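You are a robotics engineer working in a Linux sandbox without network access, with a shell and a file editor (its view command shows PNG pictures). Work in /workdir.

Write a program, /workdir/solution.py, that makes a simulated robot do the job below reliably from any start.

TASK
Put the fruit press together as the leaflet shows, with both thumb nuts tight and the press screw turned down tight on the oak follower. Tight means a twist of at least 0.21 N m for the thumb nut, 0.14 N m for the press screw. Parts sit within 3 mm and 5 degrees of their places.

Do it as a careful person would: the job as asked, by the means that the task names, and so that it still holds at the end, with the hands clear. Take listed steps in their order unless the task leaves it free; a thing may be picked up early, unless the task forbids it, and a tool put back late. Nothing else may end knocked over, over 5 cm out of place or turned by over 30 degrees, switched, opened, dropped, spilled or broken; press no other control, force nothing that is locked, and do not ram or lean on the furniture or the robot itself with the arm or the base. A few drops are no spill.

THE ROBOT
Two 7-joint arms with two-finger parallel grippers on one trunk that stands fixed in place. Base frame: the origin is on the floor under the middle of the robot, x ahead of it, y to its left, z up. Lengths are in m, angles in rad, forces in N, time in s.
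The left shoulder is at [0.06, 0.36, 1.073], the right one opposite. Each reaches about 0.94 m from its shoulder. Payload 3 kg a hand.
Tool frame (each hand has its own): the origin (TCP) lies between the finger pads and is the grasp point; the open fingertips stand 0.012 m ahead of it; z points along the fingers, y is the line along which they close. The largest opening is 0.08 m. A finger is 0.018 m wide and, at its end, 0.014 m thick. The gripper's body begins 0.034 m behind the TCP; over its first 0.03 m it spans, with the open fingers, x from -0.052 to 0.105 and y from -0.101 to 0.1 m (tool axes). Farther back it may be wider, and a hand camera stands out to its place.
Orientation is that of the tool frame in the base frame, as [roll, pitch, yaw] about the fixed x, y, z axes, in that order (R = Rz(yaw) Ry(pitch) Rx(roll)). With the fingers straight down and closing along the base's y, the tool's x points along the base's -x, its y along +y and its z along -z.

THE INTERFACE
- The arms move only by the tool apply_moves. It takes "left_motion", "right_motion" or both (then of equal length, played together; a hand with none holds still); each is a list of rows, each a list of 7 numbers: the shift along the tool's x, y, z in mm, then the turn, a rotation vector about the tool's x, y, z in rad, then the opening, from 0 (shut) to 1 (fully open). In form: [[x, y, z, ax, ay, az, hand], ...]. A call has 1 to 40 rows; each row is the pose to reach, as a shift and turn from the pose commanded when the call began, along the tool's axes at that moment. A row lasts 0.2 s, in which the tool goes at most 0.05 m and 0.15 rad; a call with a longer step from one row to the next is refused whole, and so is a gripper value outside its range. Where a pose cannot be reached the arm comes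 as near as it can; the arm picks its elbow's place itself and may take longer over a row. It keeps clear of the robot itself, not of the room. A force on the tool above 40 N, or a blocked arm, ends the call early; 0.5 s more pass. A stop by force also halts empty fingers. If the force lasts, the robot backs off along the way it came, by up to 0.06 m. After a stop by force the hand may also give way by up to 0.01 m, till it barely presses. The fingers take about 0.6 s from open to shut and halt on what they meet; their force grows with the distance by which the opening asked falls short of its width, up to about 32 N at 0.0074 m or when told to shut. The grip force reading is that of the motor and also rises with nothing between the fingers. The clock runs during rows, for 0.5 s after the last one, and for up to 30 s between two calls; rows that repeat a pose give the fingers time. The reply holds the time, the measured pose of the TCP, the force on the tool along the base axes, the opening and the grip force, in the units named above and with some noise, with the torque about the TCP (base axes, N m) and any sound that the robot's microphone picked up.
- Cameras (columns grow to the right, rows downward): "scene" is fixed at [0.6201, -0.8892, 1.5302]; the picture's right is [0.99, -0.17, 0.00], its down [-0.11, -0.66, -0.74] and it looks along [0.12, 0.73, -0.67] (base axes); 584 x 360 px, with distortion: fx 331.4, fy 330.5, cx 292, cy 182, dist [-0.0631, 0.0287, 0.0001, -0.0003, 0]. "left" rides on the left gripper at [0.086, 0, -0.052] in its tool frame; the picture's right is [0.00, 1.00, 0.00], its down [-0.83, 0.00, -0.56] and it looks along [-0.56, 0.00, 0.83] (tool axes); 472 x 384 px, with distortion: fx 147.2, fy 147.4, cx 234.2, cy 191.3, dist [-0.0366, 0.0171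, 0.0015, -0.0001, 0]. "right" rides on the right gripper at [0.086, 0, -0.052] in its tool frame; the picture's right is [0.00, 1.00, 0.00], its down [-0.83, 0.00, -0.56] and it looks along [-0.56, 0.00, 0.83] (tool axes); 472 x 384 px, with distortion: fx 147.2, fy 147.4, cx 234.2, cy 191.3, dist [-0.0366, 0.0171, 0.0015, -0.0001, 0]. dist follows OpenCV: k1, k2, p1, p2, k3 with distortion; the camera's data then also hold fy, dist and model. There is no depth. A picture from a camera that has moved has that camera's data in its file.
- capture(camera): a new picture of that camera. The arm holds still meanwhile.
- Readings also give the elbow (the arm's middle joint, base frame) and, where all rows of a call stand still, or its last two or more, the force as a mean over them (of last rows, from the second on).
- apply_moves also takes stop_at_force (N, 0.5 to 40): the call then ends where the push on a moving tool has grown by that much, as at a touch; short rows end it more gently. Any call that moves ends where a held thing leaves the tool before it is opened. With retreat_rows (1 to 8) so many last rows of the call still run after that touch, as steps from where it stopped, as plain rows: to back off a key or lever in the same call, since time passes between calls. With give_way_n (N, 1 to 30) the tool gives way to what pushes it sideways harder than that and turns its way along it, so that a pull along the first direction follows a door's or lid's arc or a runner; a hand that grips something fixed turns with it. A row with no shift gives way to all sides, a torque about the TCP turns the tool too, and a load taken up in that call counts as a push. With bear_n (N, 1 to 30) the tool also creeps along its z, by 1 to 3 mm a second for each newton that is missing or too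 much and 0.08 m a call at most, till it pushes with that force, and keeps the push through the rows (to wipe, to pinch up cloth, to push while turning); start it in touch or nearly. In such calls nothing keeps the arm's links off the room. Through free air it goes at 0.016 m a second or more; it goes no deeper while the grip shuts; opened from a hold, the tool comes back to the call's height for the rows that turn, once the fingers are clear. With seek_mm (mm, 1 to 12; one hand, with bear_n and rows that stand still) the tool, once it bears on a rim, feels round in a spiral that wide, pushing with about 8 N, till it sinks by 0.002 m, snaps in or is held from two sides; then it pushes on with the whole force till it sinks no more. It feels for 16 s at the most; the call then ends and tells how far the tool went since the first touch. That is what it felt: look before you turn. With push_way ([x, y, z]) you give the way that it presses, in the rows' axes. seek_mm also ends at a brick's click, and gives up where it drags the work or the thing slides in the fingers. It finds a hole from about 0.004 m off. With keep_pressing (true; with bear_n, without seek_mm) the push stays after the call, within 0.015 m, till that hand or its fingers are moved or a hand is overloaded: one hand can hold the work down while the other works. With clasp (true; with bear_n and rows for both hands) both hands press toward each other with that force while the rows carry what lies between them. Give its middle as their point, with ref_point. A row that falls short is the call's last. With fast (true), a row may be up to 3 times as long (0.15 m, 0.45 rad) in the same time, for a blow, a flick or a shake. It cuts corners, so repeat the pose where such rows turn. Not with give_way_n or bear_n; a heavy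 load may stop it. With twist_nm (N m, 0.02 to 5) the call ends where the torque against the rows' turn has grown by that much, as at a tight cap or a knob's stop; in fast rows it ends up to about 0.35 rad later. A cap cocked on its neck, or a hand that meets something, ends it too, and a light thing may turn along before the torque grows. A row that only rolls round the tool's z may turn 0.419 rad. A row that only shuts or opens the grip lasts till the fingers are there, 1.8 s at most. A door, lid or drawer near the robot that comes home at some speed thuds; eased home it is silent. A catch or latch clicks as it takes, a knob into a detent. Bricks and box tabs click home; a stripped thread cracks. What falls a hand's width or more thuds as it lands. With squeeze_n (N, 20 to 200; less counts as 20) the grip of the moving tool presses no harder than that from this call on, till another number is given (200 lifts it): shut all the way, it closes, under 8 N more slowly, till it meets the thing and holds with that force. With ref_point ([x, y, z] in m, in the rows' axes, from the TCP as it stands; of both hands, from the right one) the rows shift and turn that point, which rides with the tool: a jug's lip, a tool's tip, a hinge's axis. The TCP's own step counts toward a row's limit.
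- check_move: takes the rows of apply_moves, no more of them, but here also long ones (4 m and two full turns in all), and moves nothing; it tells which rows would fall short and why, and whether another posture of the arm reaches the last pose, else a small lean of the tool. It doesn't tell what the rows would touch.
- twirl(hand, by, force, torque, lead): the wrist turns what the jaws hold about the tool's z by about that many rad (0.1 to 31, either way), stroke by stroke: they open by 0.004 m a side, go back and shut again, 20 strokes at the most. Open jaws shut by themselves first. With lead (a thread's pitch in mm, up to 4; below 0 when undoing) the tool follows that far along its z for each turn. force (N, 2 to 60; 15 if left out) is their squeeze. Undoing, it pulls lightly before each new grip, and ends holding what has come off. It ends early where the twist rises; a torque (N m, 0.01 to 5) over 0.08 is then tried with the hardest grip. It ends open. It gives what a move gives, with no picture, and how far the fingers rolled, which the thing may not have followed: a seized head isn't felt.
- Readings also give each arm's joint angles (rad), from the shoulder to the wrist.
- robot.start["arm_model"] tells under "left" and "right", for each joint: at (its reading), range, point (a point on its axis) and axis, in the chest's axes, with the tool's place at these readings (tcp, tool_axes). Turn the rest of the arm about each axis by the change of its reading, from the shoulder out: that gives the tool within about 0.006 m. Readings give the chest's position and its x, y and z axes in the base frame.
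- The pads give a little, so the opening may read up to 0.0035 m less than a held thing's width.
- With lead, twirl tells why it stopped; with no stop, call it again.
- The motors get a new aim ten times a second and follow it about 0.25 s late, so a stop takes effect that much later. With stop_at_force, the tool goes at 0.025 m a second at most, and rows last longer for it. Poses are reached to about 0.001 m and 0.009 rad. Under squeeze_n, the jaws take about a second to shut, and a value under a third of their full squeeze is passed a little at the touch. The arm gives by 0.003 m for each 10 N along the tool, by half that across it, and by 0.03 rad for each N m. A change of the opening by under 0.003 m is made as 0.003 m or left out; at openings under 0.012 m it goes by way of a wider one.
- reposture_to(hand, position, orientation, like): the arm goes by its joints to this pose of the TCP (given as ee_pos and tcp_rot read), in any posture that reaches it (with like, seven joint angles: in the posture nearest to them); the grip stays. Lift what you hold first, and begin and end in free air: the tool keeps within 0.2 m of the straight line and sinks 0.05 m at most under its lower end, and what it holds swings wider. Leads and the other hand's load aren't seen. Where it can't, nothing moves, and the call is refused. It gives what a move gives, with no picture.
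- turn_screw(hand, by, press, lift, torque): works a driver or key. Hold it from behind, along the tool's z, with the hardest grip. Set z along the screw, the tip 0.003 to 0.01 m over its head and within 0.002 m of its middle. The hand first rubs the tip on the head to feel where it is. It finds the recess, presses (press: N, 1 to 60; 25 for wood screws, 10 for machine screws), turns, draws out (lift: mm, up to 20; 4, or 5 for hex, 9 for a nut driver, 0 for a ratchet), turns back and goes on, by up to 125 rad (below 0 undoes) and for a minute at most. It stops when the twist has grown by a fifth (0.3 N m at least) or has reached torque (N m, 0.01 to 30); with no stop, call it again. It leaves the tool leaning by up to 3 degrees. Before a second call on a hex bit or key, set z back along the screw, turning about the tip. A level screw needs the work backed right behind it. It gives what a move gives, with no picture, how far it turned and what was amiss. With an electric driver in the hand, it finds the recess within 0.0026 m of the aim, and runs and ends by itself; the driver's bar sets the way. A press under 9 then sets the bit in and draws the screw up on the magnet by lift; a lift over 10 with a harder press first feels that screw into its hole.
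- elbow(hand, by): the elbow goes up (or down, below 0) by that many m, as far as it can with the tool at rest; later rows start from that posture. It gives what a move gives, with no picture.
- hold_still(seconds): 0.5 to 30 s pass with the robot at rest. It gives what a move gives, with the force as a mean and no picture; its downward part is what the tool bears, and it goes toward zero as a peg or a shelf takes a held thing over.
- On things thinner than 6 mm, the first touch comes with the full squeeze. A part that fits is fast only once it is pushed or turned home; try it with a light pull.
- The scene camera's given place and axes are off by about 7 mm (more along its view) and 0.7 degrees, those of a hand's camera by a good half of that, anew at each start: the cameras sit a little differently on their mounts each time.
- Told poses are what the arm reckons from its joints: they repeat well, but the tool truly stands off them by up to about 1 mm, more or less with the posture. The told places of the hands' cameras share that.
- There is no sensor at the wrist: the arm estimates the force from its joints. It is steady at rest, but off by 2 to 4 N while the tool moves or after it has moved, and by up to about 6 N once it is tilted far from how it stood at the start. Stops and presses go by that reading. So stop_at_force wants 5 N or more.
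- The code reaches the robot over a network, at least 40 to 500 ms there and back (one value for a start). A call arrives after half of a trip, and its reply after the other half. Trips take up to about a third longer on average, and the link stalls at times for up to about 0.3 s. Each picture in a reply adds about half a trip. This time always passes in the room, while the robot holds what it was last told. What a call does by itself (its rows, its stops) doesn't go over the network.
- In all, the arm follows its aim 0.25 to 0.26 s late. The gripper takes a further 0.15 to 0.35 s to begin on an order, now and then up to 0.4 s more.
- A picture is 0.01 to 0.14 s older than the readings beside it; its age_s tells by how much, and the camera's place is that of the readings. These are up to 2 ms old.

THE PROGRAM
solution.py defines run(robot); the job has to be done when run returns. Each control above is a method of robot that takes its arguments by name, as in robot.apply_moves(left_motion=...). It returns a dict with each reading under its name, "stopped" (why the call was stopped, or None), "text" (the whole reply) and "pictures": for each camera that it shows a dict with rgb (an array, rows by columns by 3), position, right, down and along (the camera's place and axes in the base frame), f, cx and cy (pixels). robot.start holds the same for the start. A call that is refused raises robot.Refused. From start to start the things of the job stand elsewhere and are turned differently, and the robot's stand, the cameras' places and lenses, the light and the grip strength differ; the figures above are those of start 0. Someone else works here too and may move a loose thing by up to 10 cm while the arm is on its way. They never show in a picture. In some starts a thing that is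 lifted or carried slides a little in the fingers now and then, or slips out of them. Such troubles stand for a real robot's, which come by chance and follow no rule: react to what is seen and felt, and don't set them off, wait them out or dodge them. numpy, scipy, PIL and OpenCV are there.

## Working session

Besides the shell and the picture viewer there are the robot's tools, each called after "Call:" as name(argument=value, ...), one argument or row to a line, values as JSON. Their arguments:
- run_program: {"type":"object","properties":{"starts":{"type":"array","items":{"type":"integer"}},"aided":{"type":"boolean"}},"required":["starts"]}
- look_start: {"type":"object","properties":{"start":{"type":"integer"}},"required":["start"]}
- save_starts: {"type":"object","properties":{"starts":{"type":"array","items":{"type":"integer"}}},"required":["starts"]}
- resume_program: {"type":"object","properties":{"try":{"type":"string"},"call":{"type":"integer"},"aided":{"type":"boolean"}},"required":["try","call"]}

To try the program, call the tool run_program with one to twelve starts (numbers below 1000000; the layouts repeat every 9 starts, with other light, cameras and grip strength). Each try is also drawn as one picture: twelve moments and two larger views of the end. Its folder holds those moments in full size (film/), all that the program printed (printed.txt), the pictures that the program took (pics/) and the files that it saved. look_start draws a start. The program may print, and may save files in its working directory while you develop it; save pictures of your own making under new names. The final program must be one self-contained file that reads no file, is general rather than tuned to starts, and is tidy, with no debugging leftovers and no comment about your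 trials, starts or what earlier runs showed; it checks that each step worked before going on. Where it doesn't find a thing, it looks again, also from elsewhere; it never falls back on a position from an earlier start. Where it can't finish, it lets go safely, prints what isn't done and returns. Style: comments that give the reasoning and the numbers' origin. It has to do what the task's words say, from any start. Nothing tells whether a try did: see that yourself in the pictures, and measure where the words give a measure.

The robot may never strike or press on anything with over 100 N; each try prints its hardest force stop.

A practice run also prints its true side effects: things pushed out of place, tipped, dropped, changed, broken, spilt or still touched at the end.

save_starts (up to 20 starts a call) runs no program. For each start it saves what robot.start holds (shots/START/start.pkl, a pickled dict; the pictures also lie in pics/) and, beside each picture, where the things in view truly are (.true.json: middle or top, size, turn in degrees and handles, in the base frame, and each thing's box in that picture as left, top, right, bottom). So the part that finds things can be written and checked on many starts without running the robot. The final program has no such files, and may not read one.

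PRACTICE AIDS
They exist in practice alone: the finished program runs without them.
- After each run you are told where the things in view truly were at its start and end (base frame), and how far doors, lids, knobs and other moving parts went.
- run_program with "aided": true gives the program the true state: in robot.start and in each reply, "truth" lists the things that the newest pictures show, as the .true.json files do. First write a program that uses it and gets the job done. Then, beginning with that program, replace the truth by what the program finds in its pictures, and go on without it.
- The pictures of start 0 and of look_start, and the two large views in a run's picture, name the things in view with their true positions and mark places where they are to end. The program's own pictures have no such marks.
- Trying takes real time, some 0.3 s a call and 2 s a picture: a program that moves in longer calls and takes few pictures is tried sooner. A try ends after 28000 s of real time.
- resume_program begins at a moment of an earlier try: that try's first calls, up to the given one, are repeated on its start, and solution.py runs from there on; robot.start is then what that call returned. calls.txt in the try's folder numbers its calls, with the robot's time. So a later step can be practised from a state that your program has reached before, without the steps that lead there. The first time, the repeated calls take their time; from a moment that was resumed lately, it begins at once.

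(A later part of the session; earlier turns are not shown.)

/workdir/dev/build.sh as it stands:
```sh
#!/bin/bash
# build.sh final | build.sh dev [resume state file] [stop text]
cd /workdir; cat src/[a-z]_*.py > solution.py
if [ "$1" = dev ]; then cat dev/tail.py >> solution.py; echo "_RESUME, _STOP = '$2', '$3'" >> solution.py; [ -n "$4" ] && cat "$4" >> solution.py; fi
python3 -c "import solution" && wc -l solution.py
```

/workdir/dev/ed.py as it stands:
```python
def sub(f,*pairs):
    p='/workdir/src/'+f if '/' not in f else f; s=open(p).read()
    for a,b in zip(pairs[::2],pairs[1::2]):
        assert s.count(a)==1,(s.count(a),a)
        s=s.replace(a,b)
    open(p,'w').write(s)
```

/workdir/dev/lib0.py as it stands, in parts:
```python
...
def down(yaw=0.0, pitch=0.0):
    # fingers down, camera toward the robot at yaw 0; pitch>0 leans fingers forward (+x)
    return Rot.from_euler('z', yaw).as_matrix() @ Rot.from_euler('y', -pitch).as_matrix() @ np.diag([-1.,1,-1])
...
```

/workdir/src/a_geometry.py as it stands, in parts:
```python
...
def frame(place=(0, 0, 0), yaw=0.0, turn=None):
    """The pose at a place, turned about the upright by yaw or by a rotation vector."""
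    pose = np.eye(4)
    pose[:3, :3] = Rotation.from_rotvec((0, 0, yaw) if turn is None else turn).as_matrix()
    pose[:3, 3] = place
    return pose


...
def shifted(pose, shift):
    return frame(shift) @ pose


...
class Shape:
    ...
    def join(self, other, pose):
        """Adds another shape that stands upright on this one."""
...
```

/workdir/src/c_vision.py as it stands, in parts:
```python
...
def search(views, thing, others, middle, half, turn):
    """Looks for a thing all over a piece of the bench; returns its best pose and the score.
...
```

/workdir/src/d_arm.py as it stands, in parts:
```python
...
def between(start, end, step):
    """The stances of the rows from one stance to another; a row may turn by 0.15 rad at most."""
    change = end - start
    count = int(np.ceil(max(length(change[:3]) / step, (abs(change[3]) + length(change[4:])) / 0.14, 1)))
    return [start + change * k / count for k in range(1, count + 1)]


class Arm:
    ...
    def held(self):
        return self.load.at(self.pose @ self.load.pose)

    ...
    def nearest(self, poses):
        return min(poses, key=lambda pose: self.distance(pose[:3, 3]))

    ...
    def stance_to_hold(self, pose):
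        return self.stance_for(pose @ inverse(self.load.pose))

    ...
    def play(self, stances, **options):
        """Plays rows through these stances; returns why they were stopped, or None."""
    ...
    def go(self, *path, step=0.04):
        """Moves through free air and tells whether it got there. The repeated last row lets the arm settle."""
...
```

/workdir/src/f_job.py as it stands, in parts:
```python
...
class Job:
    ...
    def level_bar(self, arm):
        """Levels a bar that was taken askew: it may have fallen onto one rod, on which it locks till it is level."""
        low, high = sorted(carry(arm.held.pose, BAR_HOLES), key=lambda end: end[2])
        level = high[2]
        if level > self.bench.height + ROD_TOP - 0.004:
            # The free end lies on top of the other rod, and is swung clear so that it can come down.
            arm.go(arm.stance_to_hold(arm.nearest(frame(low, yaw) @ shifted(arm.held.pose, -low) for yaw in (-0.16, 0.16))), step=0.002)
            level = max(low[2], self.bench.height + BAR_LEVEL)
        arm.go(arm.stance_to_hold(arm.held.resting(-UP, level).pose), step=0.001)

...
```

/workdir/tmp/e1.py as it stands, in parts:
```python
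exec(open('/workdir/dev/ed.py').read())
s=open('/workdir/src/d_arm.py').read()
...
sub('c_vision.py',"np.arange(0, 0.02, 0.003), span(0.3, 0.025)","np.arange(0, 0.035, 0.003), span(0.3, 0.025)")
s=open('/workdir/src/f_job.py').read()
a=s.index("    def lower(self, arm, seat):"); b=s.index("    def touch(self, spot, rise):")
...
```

View /workdir/tmp/a.png

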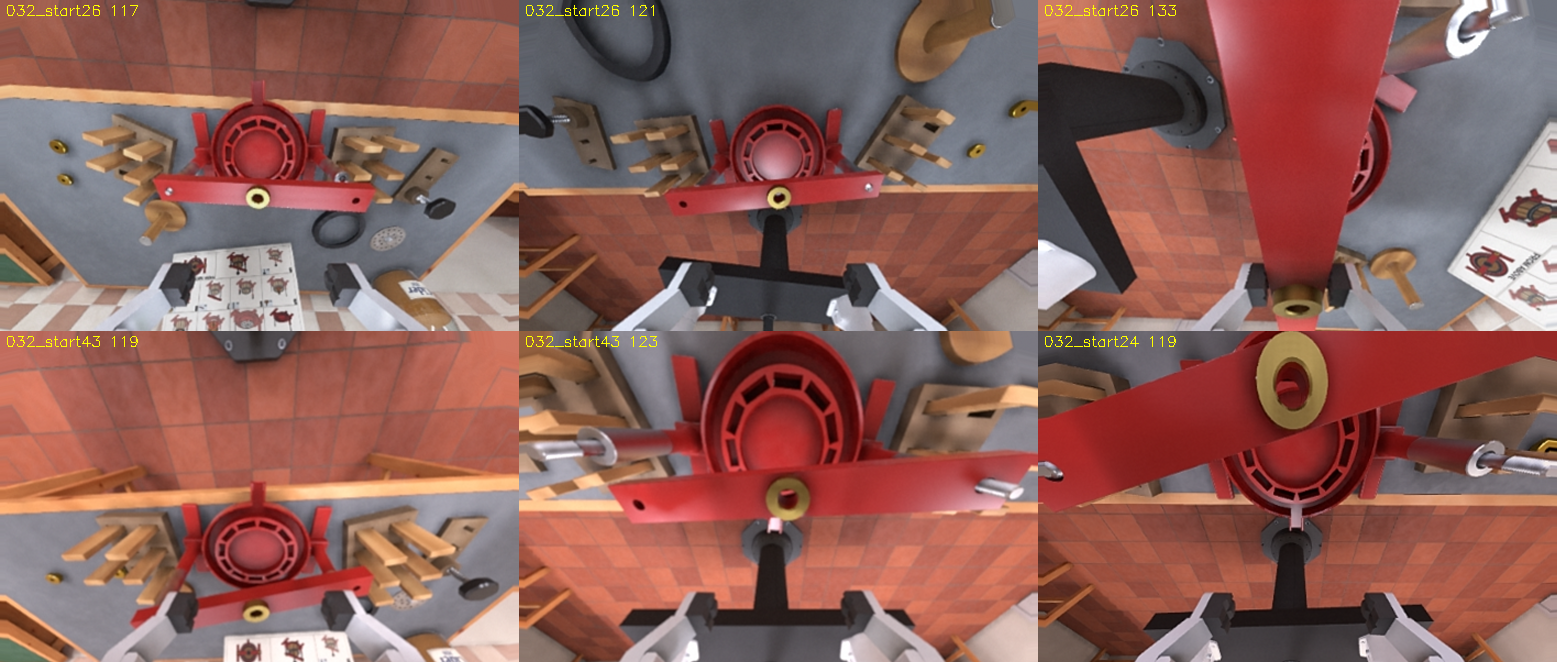

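```bash
cd /workdir; cat > /tmp/e.py <<'EOF'
exec(open('/workdir/dev/ed.py').read())
sub('f_job.py','''            # The free end lies on top of the other rod, and is swung clear so that it can come down.
            arm.go(arm.stance_to_hold(arm.nearest(frame(low, yaw) @ shifted(arm.held.pose, -low) for yaw in (-0.16, 0.16))), step=0.002)
''','''            # The free end lies on top of the other rod. It is swung till it is clear of that or drops onto it.
            swung = arm.nearest(frame(low, yaw) @ shifted(arm.held.pose, -low) for yaw in (-0.16, 0.16))
            arm.play(between(arm.aim, arm.stance_to_hold(swung), 0.001), stop_at_force=10)
''')
EOF
python3 /tmp/e.py; rm -rf src_bak_025; cp -r src src_bak_033; dev/build.sh dev; df -h /workdir | tail -1
```

```text
2140 solution.py
/dev/vda        252G  7.2G   75G   9% /
```

Call:
run_program(
  starts=[51,52,53,54,55,56,57,58,59],
)

```text
start 51: the program ran to its end; ended at 1827 s after 446 calls; force stops 0; side effects: none; picture: runs/033_start51/film.png
truly, at the start (base frame, m): press base middle [0.773, -0.078, 0.843], turned -95.0 degrees; pierced drain disc middle [0.908, 0.356, 0.748], turned -85.0 degrees; basket stave middle [0.664, 0.262, 0.8], turned -102.0 degrees; basket stave middle [0.651, 0.202, 0.8], turned -102.0 degrees; basket stave middle [0.715, 0.251, 0.8], turned -102.0 degrees; basket stave middle [0.702, 0.191, 0.8], turned -102.0 degrees; basket stave middle [0.766, 0.24, 0.8], turned -102.0 degrees; basket stave middle [0.753, 0.18, 0.8], turned -102.0 degrees; basket stave middle [0.661, -0.289, 0.8], turned -90.0 degrees; basket stave middle [0.66, -0.351, 0.8], turned -90.0 degrees; basket stave middle [0.713, -0.289, 0.8], turned -90.0 degrees;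 basket stave middle [0.712, -0.351, 0.8], turned -90.0 degrees; basket stave middle [0.765, -0.289, 0.8], turned -90.0 degrees; black hoop middle [0.904, 0.18, 0.75], turned -92.0 degrees; oak follower middle [0.869, -0.316, 0.799], turned -88.0 degrees; red crossbar middle [0.856, -0.448, 0.753], turned -1.0 degrees
truly, at the end (base frame, m): press base middle [0.672, -0.065, 0.843], turned -93.0 degrees; basket stave middle [0.623, -0.081, 0.822], turned -77.0 degrees; basket stave middle [0.674, -0.131, 0.822], turned -11.0 degrees; basket stave middle [0.641, -0.114, 0.822], turned -44.0 degrees; basket stave middle [0.681, 0.0, 0.822], turned -175.0 degrees; basket stave middle [0.717, -0.007, 0.822], turned -27.0 degrees; basket stave middle [0.647, -0.014, 0.822], turned 38.0 degrees; basket stave middle [0.741, -0.104, 0.822], turned -126.0 degrees; basket stave middle [0.753, -0.069, 0.822], turned -93.0 degrees; basket stave middle [0.711, -0.127, 0.823], turned -159.0 degrees; basket stave middle [0.625, -0.044, 0.822], turned -110.0 degrees; basket stave middle [0.744, -0.033, 0.822], turned -60.0 degrees; black hoop middle [0.687, -0.066, 0.868], turned -94.0 degrees; oak follower middle [0.687, -0.066, 0.847], turned -31.0 degrees; red crossbar middle [0.686, -0.067, 0.925], turned -93.0 degrees; spacer sleeve middle [0.68, -0.19, 0.876], turned -115.0 degrees
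put in stave 3 of 11: the stave slipped out of the fingers
put in stave 7 of 11: the stave slipped out of the fingers
put in follower 1 of 1: the follower slipped out of the fingers
tighten thumb nut 1 of 2: the thumb nut is not tight on its seat
tighten thumb nut 2 of 2: the thumb nut is not tight on its seat
tighten thumb nut 2 of 2: the thumb nut is not tight on its seat
calls 446 sim 1826.5 real 3343

start 52: the program ran to its end; ended at 1388 s after 362 calls; force stops 0; side effects: none; picture: runs/033_start52/film.png
truly, at the start (base frame, m): press base middle [0.74, -0.011, 0.843], turned -92.0 degrees; pierced drain disc middle [0.892, 0.417, 0.748], turned -84.0 degrees; basket stave middle [0.632, 0.252, 0.8], turned -76.0 degrees; basket stave middle [0.647, 0.191, 0.8], turned -76.0 degrees; basket stave middle [0.683, 0.264, 0.8], turned -76.0 degrees; basket stave middle [0.697, 0.204, 0.8], turned -76.0 degrees; basket stave middle [0.733, 0.276, 0.8], turned -76.0 degrees; basket stave middle [0.748, 0.216, 0.8], turned -76.0 degrees; basket stave middle [0.621, -0.216, 0.8], turned -91.0 degrees; basket stave middle [0.62, -0.278, 0.8], turned -91.0 degrees; basket stave middle [0.673, -0.217, 0.8], turned -91.0 degrees; basket stave middle [0.672, -0.279, 0.8], turned -91.0 degrees; basket stave middle [0.725, -0.218, 0.8], turned -91.0 degrees; black hoop middle [0.922, 0.246, 0.75], turned -82.0 degrees; oak follower middle [0.828, -0.247, 0.799], turned -84.0 degrees; red crossbar middle [0.783, -0.412, 0.753], turned 3.0 degrees
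truly, at the end (base frame, m): press base middle [0.659, -0.017, 0.843], turned -94.0 degrees; basket stave middle [0.627, -0.064, 0.822], turned -46.0 degrees; basket stave middle [0.67, 0.048, 0.822], turned 5.0 degrees; basket stave middle [0.609, -0.031, 0.822], turned -78.0 degrees; basket stave middle [0.659, -0.083, 0.822], turned -13.0 degrees; basket stave middle [0.726, -0.058, 0.822], turned -127.0 degrees; basket stave middle [0.732, 0.013, 0.822], turned -62.0 degrees; basket stave middle [0.739, -0.023, 0.822], turned -94.0 degrees; basket stave middle [0.696, -0.08, 0.822], turned -160.0 degrees; basket stave middle [0.613, 0.005, 0.823], turned -111.0 degrees; basket stave middle [0.635, 0.035, 0.823], turned -144.0 degrees; black hoop middle [0.675, -0.019, 0.868], turned -101.0 degrees; oak follower middle [0.674, -0.019, 0.847], turned -88.0 degrees; red crossbar middle [0.674, -0.018, 0.925], turned 86.0 degrees; spacer sleeve middle [0.683, 0.107, 0.876], turned -133.0 degrees; spacer sleeve middle [0.664, -0.142, 0.876], turned -140.0 degrees
put in crossbar 1 of 1: the crossbar has been moved
calls 362 sim 1388.2 real 2748

start 53: the program ran to its end; ended at 1407 s after 353 calls; force stops 0; side effects: none; picture: runs/033_start53/film.png
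truly, at the start (base frame, m): press base middle [0.807, 0.118, 0.843], turned -78.0 degrees; pierced drain disc middle [0.854, 0.593, 0.748], turned -104.0 degrees; basket stave middle [0.587, 0.35, 0.8], turned -75.0 degrees; basket stave middle [0.603, 0.29, 0.8], turned -75.0 degrees; basket stave middle [0.637, 0.363, 0.8], turned -75.0 degrees; basket stave middle [0.653, 0.303, 0.8], turned -75.0 degrees; basket stave middle [0.688, 0.376, 0.8], turned -75.0 degrees; basket stave middle [0.703, 0.316, 0.8], turned -75.0 degrees; basket stave middle [0.711, -0.115, 0.8], turned -101.0 degrees; basket stave middle [0.698, -0.176, 0.8], turned -101.0 degrees; basket stave middle [0.762, -0.125, 0.8], turned -101.0 degrees; basket stave middle [0.749, -0.186, 0.8], turned -101.0 degrees; basket stave middle [0.813, -0.136, 0.8], turned -101.0 degrees; black hoop middle [0.848, 0.404, 0.75], turned -84.0 degrees; oak follower middle [0.92, -0.119, 0.799], turned -83.0 degrees; red crossbar middle [0.819, -0.279, 0.753], turned 9.0 degrees
truly, at the end (base frame, m): press base middle [0.665, 0.102, 0.843], turned -75.0 degrees; basket stave middle [0.623, 0.072, 0.822], turned -59.0 degrees; basket stave middle [0.742, 0.086, 0.822], turned -107.0 degrees; basket stave middle [0.721, 0.055, 0.822], turned -140.0 degrees; basket stave middle [0.742, 0.123, 0.823], turned -75.0 degrees; basket stave middle [0.723, 0.155, 0.822], turned -43.0 degrees; basket stave middle [0.687, 0.04, 0.822], turned -174.0 degrees; basket stave middle [0.653, 0.167, 0.822], turned -157.0 degrees; basket stave middle [0.613, 0.108, 0.822], turned -92.0 degrees; basket stave middle [0.65, 0.047, 0.822], turned 154.0 degrees; black hoop middle [0.679, 0.106, 0.868], turned -127.0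 degrees; oak follower middle [0.678, 0.107, 0.847], turned -23.0 degrees; red crossbar middle [0.68, 0.107, 0.925], turned 105.0 degrees; spacer sleeve middle [0.711, -0.014, 0.876], turned -141.0 degrees; thumb nut middle [0.647, 0.227, 0.938], turned -112.0 degrees; thumb nut middle [0.711, -0.015, 0.938], turned -51.0 degrees
calls 353 sim 1407.1 real 2700

start 54: the program ran to its end; ended at 1634 s after 467 calls; force stops 0; side effects: none; picture: runs/033_start54/film.png
truly, at the start (base frame, m): press base middle [0.753, -0.043, 0.843], turned -81.0 degrees; pierced drain disc middle [0.91, 0.425, 0.748], turned -96.0 degrees; basket stave middle [0.627, 0.29, 0.8], turned -99.0 degrees; basket stave middle [0.616, 0.228, 0.8], turned -99.0 degrees; basket stave middle [0.678, 0.281, 0.8], turned -99.0 degrees; basket stave middle [0.668, 0.22, 0.8], turned -99.0 degrees; basket stave middle [0.729, 0.273, 0.8], turned -99.0 degrees; basket stave middle [0.719, 0.211, 0.8], turned -99.0 degrees; basket stave middle [0.631, -0.271, 0.8], turned -84.0 degrees; basket stave middle [0.638, -0.333, 0.8], turned -84.0 degrees; basket stave middle [0.683, -0.265, 0.8], turned -84.0 degrees; basket stave middle [0.689, -0.327, 0.8], turned -84.0 degrees; basket stave middle [0.734, -0.26, 0.8], turned -84.0 degrees; black hoop middle [0.88, 0.216, 0.75], turned -91.0 degrees; oak follower middle [0.87, -0.297, 0.799], turned -83.0 degrees; red crossbar middle [0.838, -0.424, 0.753], turned 0.0 degrees
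truly, at the end (base frame, m): press base middle [0.653, -0.032, 0.843], turned -75.0 degrees; basket stave middle [0.73, -0.048, 0.822], turned -108.0 degrees; basket stave middle [0.679, 0.036, 0.823], turned -10.0 degrees; basket stave middle [0.61, -0.062, 0.822], turned -59.0 degrees; basket stave middle [0.641, 0.033, 0.822], turned -158.0 degrees; basket stave middle [0.638, -0.087, 0.822], turned -26.0 degrees; basket stave middle [0.675, -0.094, 0.822], turned -174.0 degrees; basket stave middle [0.731, -0.011, 0.822], turned -75.0 degrees; basket stave middle [0.601, -0.026, 0.822], turned -92.0 degrees; basket stave middle [0.712, 0.02, 0.822], turned -42.0 degrees; basket stave middle [0.709, -0.079, 0.822], turned -141.0 degrees; black hoop middle [0.667, -0.029, 0.868], turned -59.0 degrees; oak follower middle [0.668, -0.028, 0.847], turned -24.0 degrees; red crossbar middle [0.667, -0.028, 0.925], turned 105.0 degrees; spacer sleeve middle [0.699, -0.15, 0.876], turned -133.0 degrees; thumb nut middle [0.635, 0.093, 0.938], turned -29.0 degrees
put in stave 1 of 11: the stave slipped out of the fingers
put in stave 6 of 11: the stave slipped out of the fingers
calls 467 sim 1634.2 real 2781

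start 55: the program ran to its end; ended at 1331 s after 364 calls; force stops 0; side effects: none; picture: runs/033_start55/film.png
truly, at the start (base frame, m): press base middle [0.758, 0.123, 0.843], turned -84.0 degrees; pierced drain disc middle [0.754, 0.598, 0.748], turned -82.0 degrees; basket stave middle [0.567, 0.366, 0.8], turned -59.0 degrees; basket stave middle [0.6, 0.313, 0.8], turned -59.0 degrees; basket stave middle [0.612, 0.393, 0.8], turned -59.0 degrees; basket stave middle [0.644, 0.34, 0.8], turned -59.0 degrees; basket stave middle [0.656, 0.42, 0.8], turned -59.0 degrees; basket stave middle [0.689, 0.367, 0.8], turned -59.0 degrees; basket stave middle [0.696, -0.117, 0.8], turned -74.0 degrees; basket stave middle [0.713, -0.176, 0.8], turned -74.0 degrees; basket stave middle [0.746, -0.102, 0.8], turned -74.0 degrees; basket stave middle [0.763, -0.162, 0.8], turned -74.0 degrees; basket stave middle [0.796, -0.088, 0.8], turned -74.0 degrees; black hoop middle [0.832, 0.402, 0.75], turned -82.0 degrees; oak follower middle [0.912, -0.121, 0.799], turned -79.0 degrees; red crossbar middle [0.882, -0.241, 0.753], turned 5.0 degrees
truly, at the end (base frame, m): press base middle [0.647, 0.108, 0.843], turned -84.0 degrees; basket stave middle [0.727, 0.116, 0.822], turned -84.0 degrees; basket stave middle [0.624, 0.056, 0.822], turned -35.0 degrees; basket stave middle [0.601, 0.085, 0.822], turned -68.0 degrees; basket stave middle [0.714, 0.15, 0.822], turned -52.0 degrees; basket stave middle [0.72, 0.08, 0.823], turned -117.0 degrees; basket stave middle [0.695, 0.053, 0.822], turned -150.0 degrees; basket stave middle [0.659, 0.044, 0.822], turned 177.0 degrees; black hoop middle [0.661, 0.11, 0.868], turned -139.0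 degrees; oak follower middle [0.662, 0.11, 0.847], turned -28.0 degrees; red crossbar middle [0.662, 0.111, 0.925], turned -84.0 degrees; spacer sleeve middle [0.65, 0.234, 0.876], turned -123.0 degrees; spacer sleeve middle [0.674, -0.014, 0.876], turned -137.0 degrees; thumb nut middle [0.65, 0.234, 0.938], turned -72.0 degrees; thumb nut middle [0.674, -0.015, 0.938], turned 155.0 degrees; press screw middle [0.662, 0.111, 0.956], turned -110.0 degrees
calls 364 sim 1330.6 real 2605

start 56: the program ran to its end; ended at 1271 s after 341 calls; force stops 0; side effects: none; picture: runs/033_start56/film.png
truly, at the start (base frame, m): press base middle [0.804, 0.026, 0.843], turned -98.0 degrees; pierced drain disc middle [0.839, 0.467, 0.748], turned -77.0 degrees; basket stave middle [0.615, 0.343, 0.8], turned -107.0 degrees; basket stave middle [0.598, 0.283, 0.8], turned -107.0 degrees; basket stave middle [0.665, 0.328, 0.8], turned -107.0 degrees; basket stave middle [0.648, 0.269, 0.8], turned -107.0 degrees; basket stave middle [0.715, 0.313, 0.8], turned -107.0 degrees; basket stave middle [0.697, 0.254, 0.8], turned -107.0 degrees; basket stave middle [0.657, -0.208, 0.8], turned -85.0 degrees; basket stave middle [0.662, -0.27, 0.8], turned -85.0 degrees; basket stave middle [0.709, -0.204, 0.8], turned -85.0 degrees; basket stave middle [0.714, -0.266, 0.8], turned -85.0 degrees; basket stave middle [0.761, -0.2, 0.8], turned -85.0 degrees; black hoop middle [0.857, 0.306, 0.75], turned -86.0 degrees; oak follower middle [0.91, -0.221, 0.799], turned -94.0 degrees; red crossbar middle [0.878, -0.343, 0.753], turned 9.0 degrees
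truly, at the end (base frame, m): press base middle [0.666, 0.01, 0.843], turned -106.0 degrees; basket stave middle [0.723, -0.043, 0.822], turned -139.0 degrees; basket stave middle [0.614, 0.006, 0.822], turned -90.0 degrees; basket stave middle [0.652, -0.054, 0.822], turned -25.0 degrees; basket stave middle [0.624, -0.03, 0.822], turned -58.0 degrees; basket stave middle [0.689, 0.072, 0.822], turned -8.0 degrees; basket stave middle [0.689, -0.058, 0.823], turned -172.0 degrees; basket stave middle [0.743, -0.012, 0.822], turned -106.0 degrees; basket stave middle [0.652, 0.066, 0.822], turned -155.0 degrees; basket stave middle [0.743, 0.026, 0.822], turned -73.0 degrees; black hoop middle [0.68, 0.007, 0.868], turned -103.0 degrees; oak follower middle [0.68, 0.007, 0.847], turned -5.0 degrees; red crossbar middle [0.679, 0.006, 0.925], turned -106.0 degrees; spacer sleeve middle [0.645, -0.114, 0.876], turned -159.0 degrees; spacer sleeve middle [0.715, 0.127, 0.876], turned -128.0 degrees; thumb nut middle [0.645, -0.114, 0.938], turned -113.0 degrees
calls 341 sim 1271.2 real 2342

start 57: the program ran to its end; ended at 1578 s after 422 calls; force stops 0; side effects: none; picture: runs/033_start57/film.png
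truly, at the start (base frame, m): press base middle [0.814, -0.13, 0.843], turned -95.0 degrees; pierced drain disc middle [0.942, 0.291, 0.748], turned -99.0 degrees; basket stave middle [0.664, 0.158, 0.8], turned -97.0 degrees; basket stave middle [0.657, 0.096, 0.8], turned -97.0 degrees; basket stave middle [0.715, 0.152, 0.8], turned -97.0 degrees; basket stave middle [0.708, 0.09, 0.8], turned -97.0 degrees; basket stave middle [0.767, 0.146, 0.8], turned -97.0 degrees; basket stave middle [0.76, 0.084, 0.8], turned -97.0 degrees; basket stave middle [0.62, -0.374, 0.8], turned -100.0 degrees; basket stave middle [0.609, -0.435, 0.8], turned -100.0 degrees; basket stave middle [0.671, -0.383, 0.8], turned -100.0 degrees; basket stave middle [0.66, -0.444, 0.8], turned -100.0 degrees; basket stave middle [0.722, -0.393, 0.8], turned -100.0 degrees; black hoop middle [0.897, 0.11, 0.75], turned -97.0 degrees; oak follower middle [0.867, -0.418, 0.799], turned -96.0 degrees; red crossbar middle [0.698, -0.532, 0.753], turned -7.0 degrees
truly, at the end (base frame, m): press base middle [0.654, -0.107, 0.843], turned -93.0 degrees; basket stave middle [0.604, -0.123, 0.822], turned -77.0 degrees; basket stave middle [0.656, -0.173, 0.823], turned -11.0 degrees; basket stave middle [0.699, -0.05, 0.822], turned -27.0 degrees; basket stave middle [0.663, -0.042, 0.822], turned 5.0 degrees; basket stave middle [0.622, -0.156, 0.822], turned -44.0 degrees; basket stave middle [0.628, -0.056, 0.822], turned 38.0 degrees; basket stave middle [0.734, -0.112, 0.822], turned -93.0 degrees; basket stave middle [0.692, -0.17, 0.822], turned -159.0 degrees; basket stave middle [0.606, -0.086, 0.822], turned -110.0 degrees; basket stave middle [0.726, -0.076, 0.822], turned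 -60.0 degrees; black hoop middle [0.668, -0.109, 0.868], turned -114.0 degrees; oak follower middle [0.669, -0.108, 0.847], turned -69.0 degrees; red crossbar middle [0.668, -0.109, 0.925], turned 87.0 degrees; spacer sleeve middle [0.676, 0.017, 0.876], turned -146.0 degrees; spacer sleeve middle [0.661, -0.233, 0.876], turned -116.0 degrees
put in crossbar 1 of 1: the crossbar has been moved
calls 422 sim 1577.5 real 2808

start 58: the program ran to its end; ended at 1375 s after 390 calls; force stops 0; side effects: none; picture: runs/033_start58/film.png
truly, at the start (base frame, m): press base middle [0.765, 0.012, 0.843], turned -79.0 degrees; pierced drain disc middle [0.848, 0.515, 0.748], turned -107.0 degrees; basket stave middle [0.611, 0.319, 0.8], turned -82.0 degrees; basket stave middle [0.62, 0.258, 0.8], turned -82.0 degrees; basket stave middle [0.662, 0.327, 0.8], turned -82.0 degrees; basket stave middle [0.671, 0.265, 0.8], turned -82.0 degrees; basket stave middle [0.714, 0.334, 0.8], turned -82.0 degrees; basket stave middle [0.723, 0.273, 0.8], turned -82.0 degrees; basket stave middle [0.652, -0.208, 0.8], turned -83.0 degrees; basket stave middle [0.659, -0.27, 0.8], turned -83.0 degrees; basket stave middle [0.704, -0.202, 0.8], turned -83.0 degrees; basket stave middle [0.711, -0.264, 0.8], turned -83.0 degrees; basket stave middle [0.755, -0.196, 0.8], turned -83.0 degrees; black hoop middle [0.873, 0.304, 0.75], turned -95.0 degrees; oak follower middle [0.86, -0.211, 0.799], turned -83.0 degrees; red crossbar middle [0.772, -0.336, 0.753], turned 8.0 degrees
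truly, at the end (base frame, m): press base middle [0.665, 0.004, 0.843], turned -77.0 degrees; basket stave middle [0.622, -0.026, 0.822], turned -60.0 degrees; basket stave middle [0.685, -0.059, 0.822], turned 6.0 degrees; basket stave middle [0.743, 0.023, 0.822], turned -76.0 degrees; basket stave middle [0.649, -0.051, 0.822], turned -27.0 degrees; basket stave middle [0.741, -0.015, 0.822], turned -109.0 degrees; basket stave middle [0.692, 0.072, 0.822], turned -11.0 degrees; basket stave middle [0.719, -0.045, 0.823], turned -141.0 degrees; basket stave middle [0.613, 0.011, 0.822], turned -93.0 degrees; basket stave middle [0.725, 0.055, 0.822], turned -44.0 degrees; basket stave middle [0.655, 0.069, 0.822], turned -158.0 degrees; black hoop middle [0.678, 0.007, 0.868], turned -113.0 degrees; oak follower middle [0.679, 0.008, 0.847], turned -24.0 degrees; red crossbar middle [0.678, 0.008, 0.925], turned 103.0 degrees; spacer sleeve middle [0.708, -0.114, 0.876], turned -136.0 degrees; thumb nut middle [0.708, -0.114, 0.938], turned -76.0 degrees
put in stave 11 of 11: the stave slipped out of the fingers
put in follower 1 of 1: the follower slipped out of the fingers
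calls 390 sim 1374.8 real 2648

start 59: the program ran to its end; ended at 1491 s after 415 calls; force stops 0; side effects: none; picture: runs/033_start59/film.png
truly, at the start (base frame, m): press base middle [0.779, -0.075, 0.843], turned -103.0 degrees; pierced drain disc middle [0.908, 0.369, 0.748], turned -105.0 degrees; basket stave middle [0.633, 0.208, 0.8], turned -83.0 degrees; basket stave middle [0.64, 0.146, 0.8], turned -83.0 degrees; basket stave middle [0.684, 0.214, 0.8], turned -83.0 degrees; basket stave middle [0.692, 0.152, 0.8], turned -83.0 degrees; basket stave middle [0.736, 0.22, 0.8], turned -83.0 degrees; basket stave middle [0.743, 0.158, 0.8], turned -83.0 degrees; basket stave middle [0.635, -0.312, 0.8], turned -96.0 degrees; basket stave middle [0.628, -0.374, 0.8], turned -96.0 degrees; basket stave middle [0.687, -0.318, 0.8], turned -96.0 degrees; basket stave middle [0.68, -0.38, 0.8], turned -96.0 degrees; basket stave middle [0.738, -0.324, 0.8], turned -96.0 degrees; black hoop middle [0.883, 0.201, 0.75], turned -88.0 degrees; oak follower middle [0.914, -0.334, 0.799], turned -92.0 degrees; red crossbar middle [0.798, -0.454, 0.753], turned -3.0 degrees
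truly, at the end (base frame, m): press base middle [0.669, -0.066, 0.843], turned -107.0 degrees; basket stave middle [0.655, -0.131, 0.822], turned -25.0 degrees; basket stave middle [0.747, -0.053, 0.822], turned -74.0 degrees; basket stave middle [0.627, -0.105, 0.822], turned -58.0 degrees; basket stave middle [0.657, -0.01, 0.822], turned 24.0 degrees; basket stave middle [0.617, -0.07, 0.822], turned -91.0 degrees; basket stave middle [0.693, -0.005, 0.822], turned -9.0 degrees; basket stave middle [0.726, -0.121, 0.822], turned -140.0 degrees; basket stave middle [0.628, -0.034, 0.822], turned -123.0 degrees; basket stave middle [0.746, -0.09, 0.822], turned -107.0 degrees; basket stave middle [0.691, -0.136, 0.822], turned -172.0 degrees; black hoop middle [0.683, -0.071, 0.868], turned -59.0 degrees; oak follower middle [0.684, -0.071, 0.847], turned -47.0 degrees; red crossbar middle [0.684, -0.07, 0.925], turned 73.0 degrees; spacer sleeve middle [0.646, -0.19, 0.876], turned -112.0 degrees; spacer sleeve middle [0.72, 0.048, 0.876], turned -143.0 degrees
calls 415 sim 1490.8 real 2704
```

```bash
cd /workdir; sed -n '/tighten thumb nut 1/,/put in press screw/p' runs/033_start51/log.txt | grep "twirl\|touch\|=====\|!!!" | sed 's/  */ /g; s/\[ /[/g; s/ J .*//' | cut -c1-200; sed -n '/put in thumb nut 1/,/tighten thumb/p' runs/033_start51/log.txt | grep "felt\|inhand\|lower" | sed 's/  */ /g'
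```

```text
[354 930] ===== tighten thumb nut 1 of 2
[360 986] twirl l 0 [0.6939, 0.0591, 0.9506] [-1.0, -0.2, -1.7] 0.0454 0.1 {'fingers rolled': 10.996, 'strokes': 5}
[362 1042] twirl l 0 [0.6936, 0.059, 0.948] [0.5, -1.6, -2.0] 0.0454 0.1 {'fingers rolled': 10.996, 'strokes': 5}
[364 1087] twirl l 0 [0.6935, 0.059, 0.9467] [0.7, -0.5, -1.1] 0.0454 0.1 {'fingers rolled': 10.996, 'strokes': 5}
[366 1127] twirl l 0 [0.6937, 0.059, 0.9456] [-0.6, -0.6, -1.1] 0.045 0.0 the twist at the wrist rose to the torque asked for {'fingers rolled': 4.852, 'strokes': 4}
[367 1135] twirl l 0 [0.6936, 0.0592, 0.9457] [0.7, -1.4, -1.6] 0.0448 0.1 {'fingers rolled': 0.995, 'strokes': 1}
[370 1143] touch [0.6938 0.0581 0.9461] 0.3
[370 1143] !!!!! Mishap the thumb nut is not tight on its seat
[370 1143] ===== tighten thumb nut 1 of 2
[376 1177] twirl l 0 [0.6932, 0.0591, 0.9473] [0.2, -2.0, -2.0] 0.0446 0.1 the twist at the wrist rose to the torque asked for {'fingers rolled': 1.431, 'strokes': 4}
[377 1190] twirl l 0 [0.6932, 0.0591, 0.9473] [0.2, -0.8, -0.8] 0.0446 0.0 the twist at the wrist rose to the torque asked for {'fingers rolled': 0.017, 'strokes': 2}
[380 1200] touch [0.6936 0.058 0.9461] 0.3
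[380 1200] ===== tighten thumb nut 2 of 2
[386 1255] twirl r 0 [0.6809, -0.1908, 0.9512] [0.5, -0.6, -1.7] 0.0454 0.1 {'fingers rolled': 10.996, 'strokes': 5}
[388 1310] twirl r 0 [0.6813, -0.1901, 0.9494] [0.3, 1.0, -1.3] 0.0454 0.0 {'fingers rolled': 10.996, 'strokes': 5}
[390 1356] twirl r 0 [0.681, -0.1911, 0.9455] [-0.1, -0.3, -1.6] 0.0454 0.1 {'fingers rolled': 10.996, 'strokes': 5}
[392 1410] twirl r 0 [0.6805, -0.1909, 0.9468] [0.0, -1.1, -2.9] 0.0458 0.0 the twist at the wrist rose to the torque asked for {'fingers rolled': 6.44, 'strokes': 6}
[393 1427] twirl r 0 [0.6808, -0.191, 0.947] [0.5, -0.6, -2.9] 0.0446 0.0 {'fingers rolled': 0.995, 'strokes': 3}
[396 1436] touch [0.6812 -0.19 0.9461] 0.0
[396 1436] !!!!! Mishap the thumb nut is not tight on its seat
[396 1436] ===== tighten thumb nut 2 of 2
[402 1522] twirl r 0 [0.681, -0.1906, 0.9468] [0.2, -0.4, -2.2] 0.0446 0.0 {'fingers rolled': 9.931, 'strokes': 10}
[404 1536] twirl r 0 [0.6803, -0.1909, 0.947] [0.7, 0.1, -1.5] 0.0448 0.1 the twist at the wrist rose to the torque asked for {'fingers rolled': 0.0, 'strokes': 2}
[405 1542] twirl r 0 [0.6804, -0.1907, 0.9471] [0.7, 0.3, -1.3] 0.0446 0.0 {'fingers rolled': 0.995, 'strokes': 1}
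[408 1552] touch [0.6805 -0.1904 0.9461] 0.0
[408 1552] !!!!! Mishap the thumb nut is not tight on its seat
[408 1552] ===== tighten thumb nut 2 of 2
[414 1610] twirl r 0 [0.6801, -0.1908, 0.9469] [0.2, -0.7, -1.6] 0.0458 0.0 the twist at the wrist rose to the torque asked for {'fingers rolled': 3.072, 'strokes': 8}
[415 1622] twirl r 0 [0.6802, -0.1908, 0.947] [0.4, 0.4, -2.1] 0.0446 0.0 the twist at the wrist rose to the torque asked for {'fingers rolled': 0.0, 'strokes': 2}
[418 1632] touch [0.6804 -0.1904 0.9461] -0.1
[418 1632] ===== put in press screw 1 of 1
[339 895] lower thumb nut [0. 0.125 0.19 ] [0.693 0.059 0.945 1.261 0. 0. ]
[341 900] inhand thumb nut [ 0.1 0. -0.1] [-1. 1. 0.] 0.23
[343 905] felt thumb nut True [-0.5 0.3 7.4] [5. 6. 1.]
[349 919] lower thumb nut [ 0. -0.125 0.19 ] [ 0.681 -0.193 0.948 1.001 0.202 0.316]
[351 924] inhand thumb nut [-0.6 0.1 -0.5] [ 0. 0. -0.] 0.2
[353 929] felt thumb nut True [-1. -0.3 8.2] [-0. -5. 0.]
```

```bash
cd /workdir; export OMP_NUM_THREADS=1; cat dev/t28.py; python3 dev/t28.py 033; for r in runs/033*; do echo -n "$(grep -c pivot $r/log.txt) "; done
```

```text
exec(open('/workdir/dev/vt.py').read())
from collections import defaultdict
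R=defaultdict(list)
for d in sorted(glob.glob('/workdir/runs/'+(sys.argv[1] if len(sys.argv)>1 else '02[4578]')+'_*')):
    run=os.path.basename(d); cur=None
    for n,a in events(run,r'\] lower|apply|felt|=====|!!!!!'):
        if a.startswith('lower'):
            name=a[6:a.index('[')].strip(); st=[float(t) for t in re.findall(r'\[([^]]*)\]',a)[1].split()]; cur=dict(name=name,yaw=st[3],ps=[])
        elif cur and 'apply' in a: pos=np.array(eval(re.search(r'\[[^]]*\]',a).group()))
        elif cur and 'felt' in a:
            x=[float(t) for t in re.findall(r'\[([^]]*)\]',a)[0].split()]
            if name=='stave' and 'False' in a and x[2]>20: continue
            cur['ps'].append(pos)
            if x[2]<1000*KINDS[name].guided:
                ps=cur['ps']; R[name].append(np.r_[len(ps),((ps[-1]-np.mean(ps[:2],0))@frame(yaw=cur['yaw']+np.pi)[:3,:3])[:2]*1000]); cur=None
        else: cur=None
for k,v in R.items():
    v=np.array(v); print(k,len(v),np.bincount(v[:,0].astype(int))[1:]); w=v[v[:,0]>2]
    if len(w): print('   ',w[:,1:].mean(0).round(2),w[:,1:].std(0).round(2),' '.join(f'{int(a)}:{b:.1f},{c:.1f}' for a,b,c in w if a>7))
drain disc 9 [9]
stave 99 [85 10  2  2]
    [-0.33  0.16] [0.51 0.22] 
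hoop 9 [9]
follower 9 [9]
sleeve 18 [18]
crossbar 9 [0 8 1]
    [0.24 0.92] [0. 0.] 
thumb nut 18 [16  1  0  1]
    [1.22 0.28] [0. 0.] 
press screw 9 [9]
2 2 4 2 2 2 4 3 2 
```

```bash
cd /workdir; export OMP_NUM_THREADS=1; cat > dev/t34.py <<'EOF'
import re,glob,os,numpy as np
rows=[]
for d in sorted(glob.glob('/workdir/runs/0[23]*')):
    try: L=open(d+'/log.txt').read().split('\n')
    except Exception: continue
    F=None; out=[]; step=''
    for i,l in enumerate(L):
        if 'lower thumb nut' in l and F is None: F=float(re.search(r'\] ([\d.]+) ([\d.]+) ',L[i-1][20:]).group(2))
        if '=====' in l: step=l; out.append('|') if 'tighten' in l else 0
        if 'twirl' in l:
            m=re.search(r"rolled': ([-\d.]+), 'strokes': (\d+)",l)
            if m and (float(m.group(1))<10.9 or int(m.group(2))>5): out.append(f"{float(m.group(1)):.1f}/{m.group(2)}{'T' if 'torque asked' in l else ''}")
    if F and out: rows.append((F,os.path.basename(d),' '.join(out)))
for r in sorted(rows): print(*r)
EOF
python3 dev/t34.py | sed 's/_start/:/' | awk 'NR<=22 || NR%6==0'
```

```text
Traceback (most recent call last):
  File "/workdir/dev/t34.py", line 8, in <module>
    if 'lower thumb nut' in l and F is None: F=float(re.search(r'\] ([\d.]+) ([\d.]+) ',L[i-1][20:]).group(2))
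                                                     ^^^^^^^^^^^^^^^^^^^^^^^^^^^^^^^^^^^^^^^^^^^^^^^^^^^^^
AttributeError: 'NoneType' object has no attribute 'group'
```

```bash
cd /workdir; sed -i "s/if 'lower thumb nut' in l and F is None:/if 'lower thumb nut' in l and F is None and 'apply' in L[i-1]:/" dev/t34.py; python3 dev/t34.py | sed 's/_start/:/' | awk 'NR<=22 || NR%5==0'
```

```text
20.6 027:50 | 5.7/6T 0.8/2T | 6.4/6T 1.0/1 | 7.1/7 0.0/2T 0.0/2T | 2.7/4T 0.0/2T
26.5 033:57 | 6.9/8T 0.0/2T | 5.1/4T 0.0/2T | 2.8/4T 0.0/2T
26.8 033:52 | 5.6/6T 0.0/2T | 4.7/4T 0.5/2T | 2.9/4T 0.0/2T
26.9 033:51 | 4.9/4T 1.0/1 | 1.4/4T 0.0/2T | 6.4/6T 1.0/3 | 9.9/10 0.0/2T 1.0/1 | 3.1/8T 0.0/2T | 3.0/4T 0.0/2T
27.0 033:56 | 5.0/4T 0.0/2T | 4.7/4T 0.0/2T | 3.0/4T 0.0/2T
27.4 024:31 | 18.5/7 15.7/6 3.6/4T 0.0/2T | 18.9/7 15.7/6 3.2/4T 0.0/2T | 18.5/7 6.4/5T 0.0/2T
28.0 027:49 | 5.1/4T 0.0/2T | 8.6/5T 0.2/2T | 1.2/3T 0.0/2T
28.2 024:25 | 18.7/7 15.7/6 3.6/4T 0.0/2T | 18.9/7 15.4/6 7.9/5T 0.0/2T | 18.5/7 6.4/5T 0.0/2T
29.9 027:43 | 4.6/4T 0.0/2T | 6.2/7T 0.0/2T | 2.9/4T 0.0/2T
31.0 033:58 | 5.0/4T 0.0/2T | 4.8/5T 0.0/2T | 2.9/4T 0.0/2T
31.8 027:45 | 5.0/4T 0.0/2T | 4.9/4T 0.0/2T | 2.7/4T 0.0/2T
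31.9 024:26 | 18.7/7 15.7/6 3.6/4T 0.0/2T | 18.3/7 15.7/6 3.6/4T 0.0/2T | 18.5/7 6.4/5T 0.0/2T
33.0 027:46 | 4.8/5T 0.0/2T | 4.7/4T 0.0/2T | 2.4/3T 0.0/2T
34.7 024:30 | 18.5/7 15.7/6 3.6/4T 0.0/2T | 18.2/7 15.9/6 4.1/4T 0.0/2T | 18.0/7 6.8/5T 0.0/2T
35.9 033:59 | 4.7/4T 0.0/2T | 4.5/4T 0.0/2T | 3.0/4T 0.0/2T
39.1 027:44 | 11.0/7 7.9/8 9.2/10 8.7/7 5.3/5 9.7/8 1.0/1 | 9.3/7 1.0/1 | 5.9/7 8.7/7 9.3/10 1.0/2 | 11.0/7 1.0/1 | 11.0/7 1.0/1 | 1.0/1
41.8 024:27 | 18.7/7 15.7/6 3.6/3 0.0/0 0.0/0 | 0.0/2T 0.0/2T | 18.3/7 15.7/6 4.0/4T 0.0/2T | 18.3/7 6.4/5T 0.0/2T
41.9 033:55 | 5.0/5T 0.0/2T | 4.9/4T 0.0/2T | 2.4/3T 0.0/2T
42.2 027:47 | 4.8/4T 0.0/2T | 5.1/4T 0.0/2T | 2.9/4T 0.0/2T
42.7 024:24 | 18.7/7 15.7/6 3.3/4T 0.0/2T | 18.2/7 15.9/6 3.6/4T 0.0/2T | 18.0/7 6.8/5T 0.0/2T
42.7 033:53 | 5.0/4T 0.0/2T | 4.7/4T 0.0/2T | 2.9/4T 0.0/2T
43.2 024:29 | 18.7/7 15.7/6 3.6/4T 0.0/2T | 18.3/7 15.7/6 3.6/4T 0.0/2T | 18.5/7 6.4/5T 0.0/2T
44.9 024:32 | 18.3/7 15.9/6 3.6/4T 0.0/2T | 18.2/7 15.7/6 4.1/4T 0.0/2T | 18.3/7 6.4/5T 0.0/2T
```

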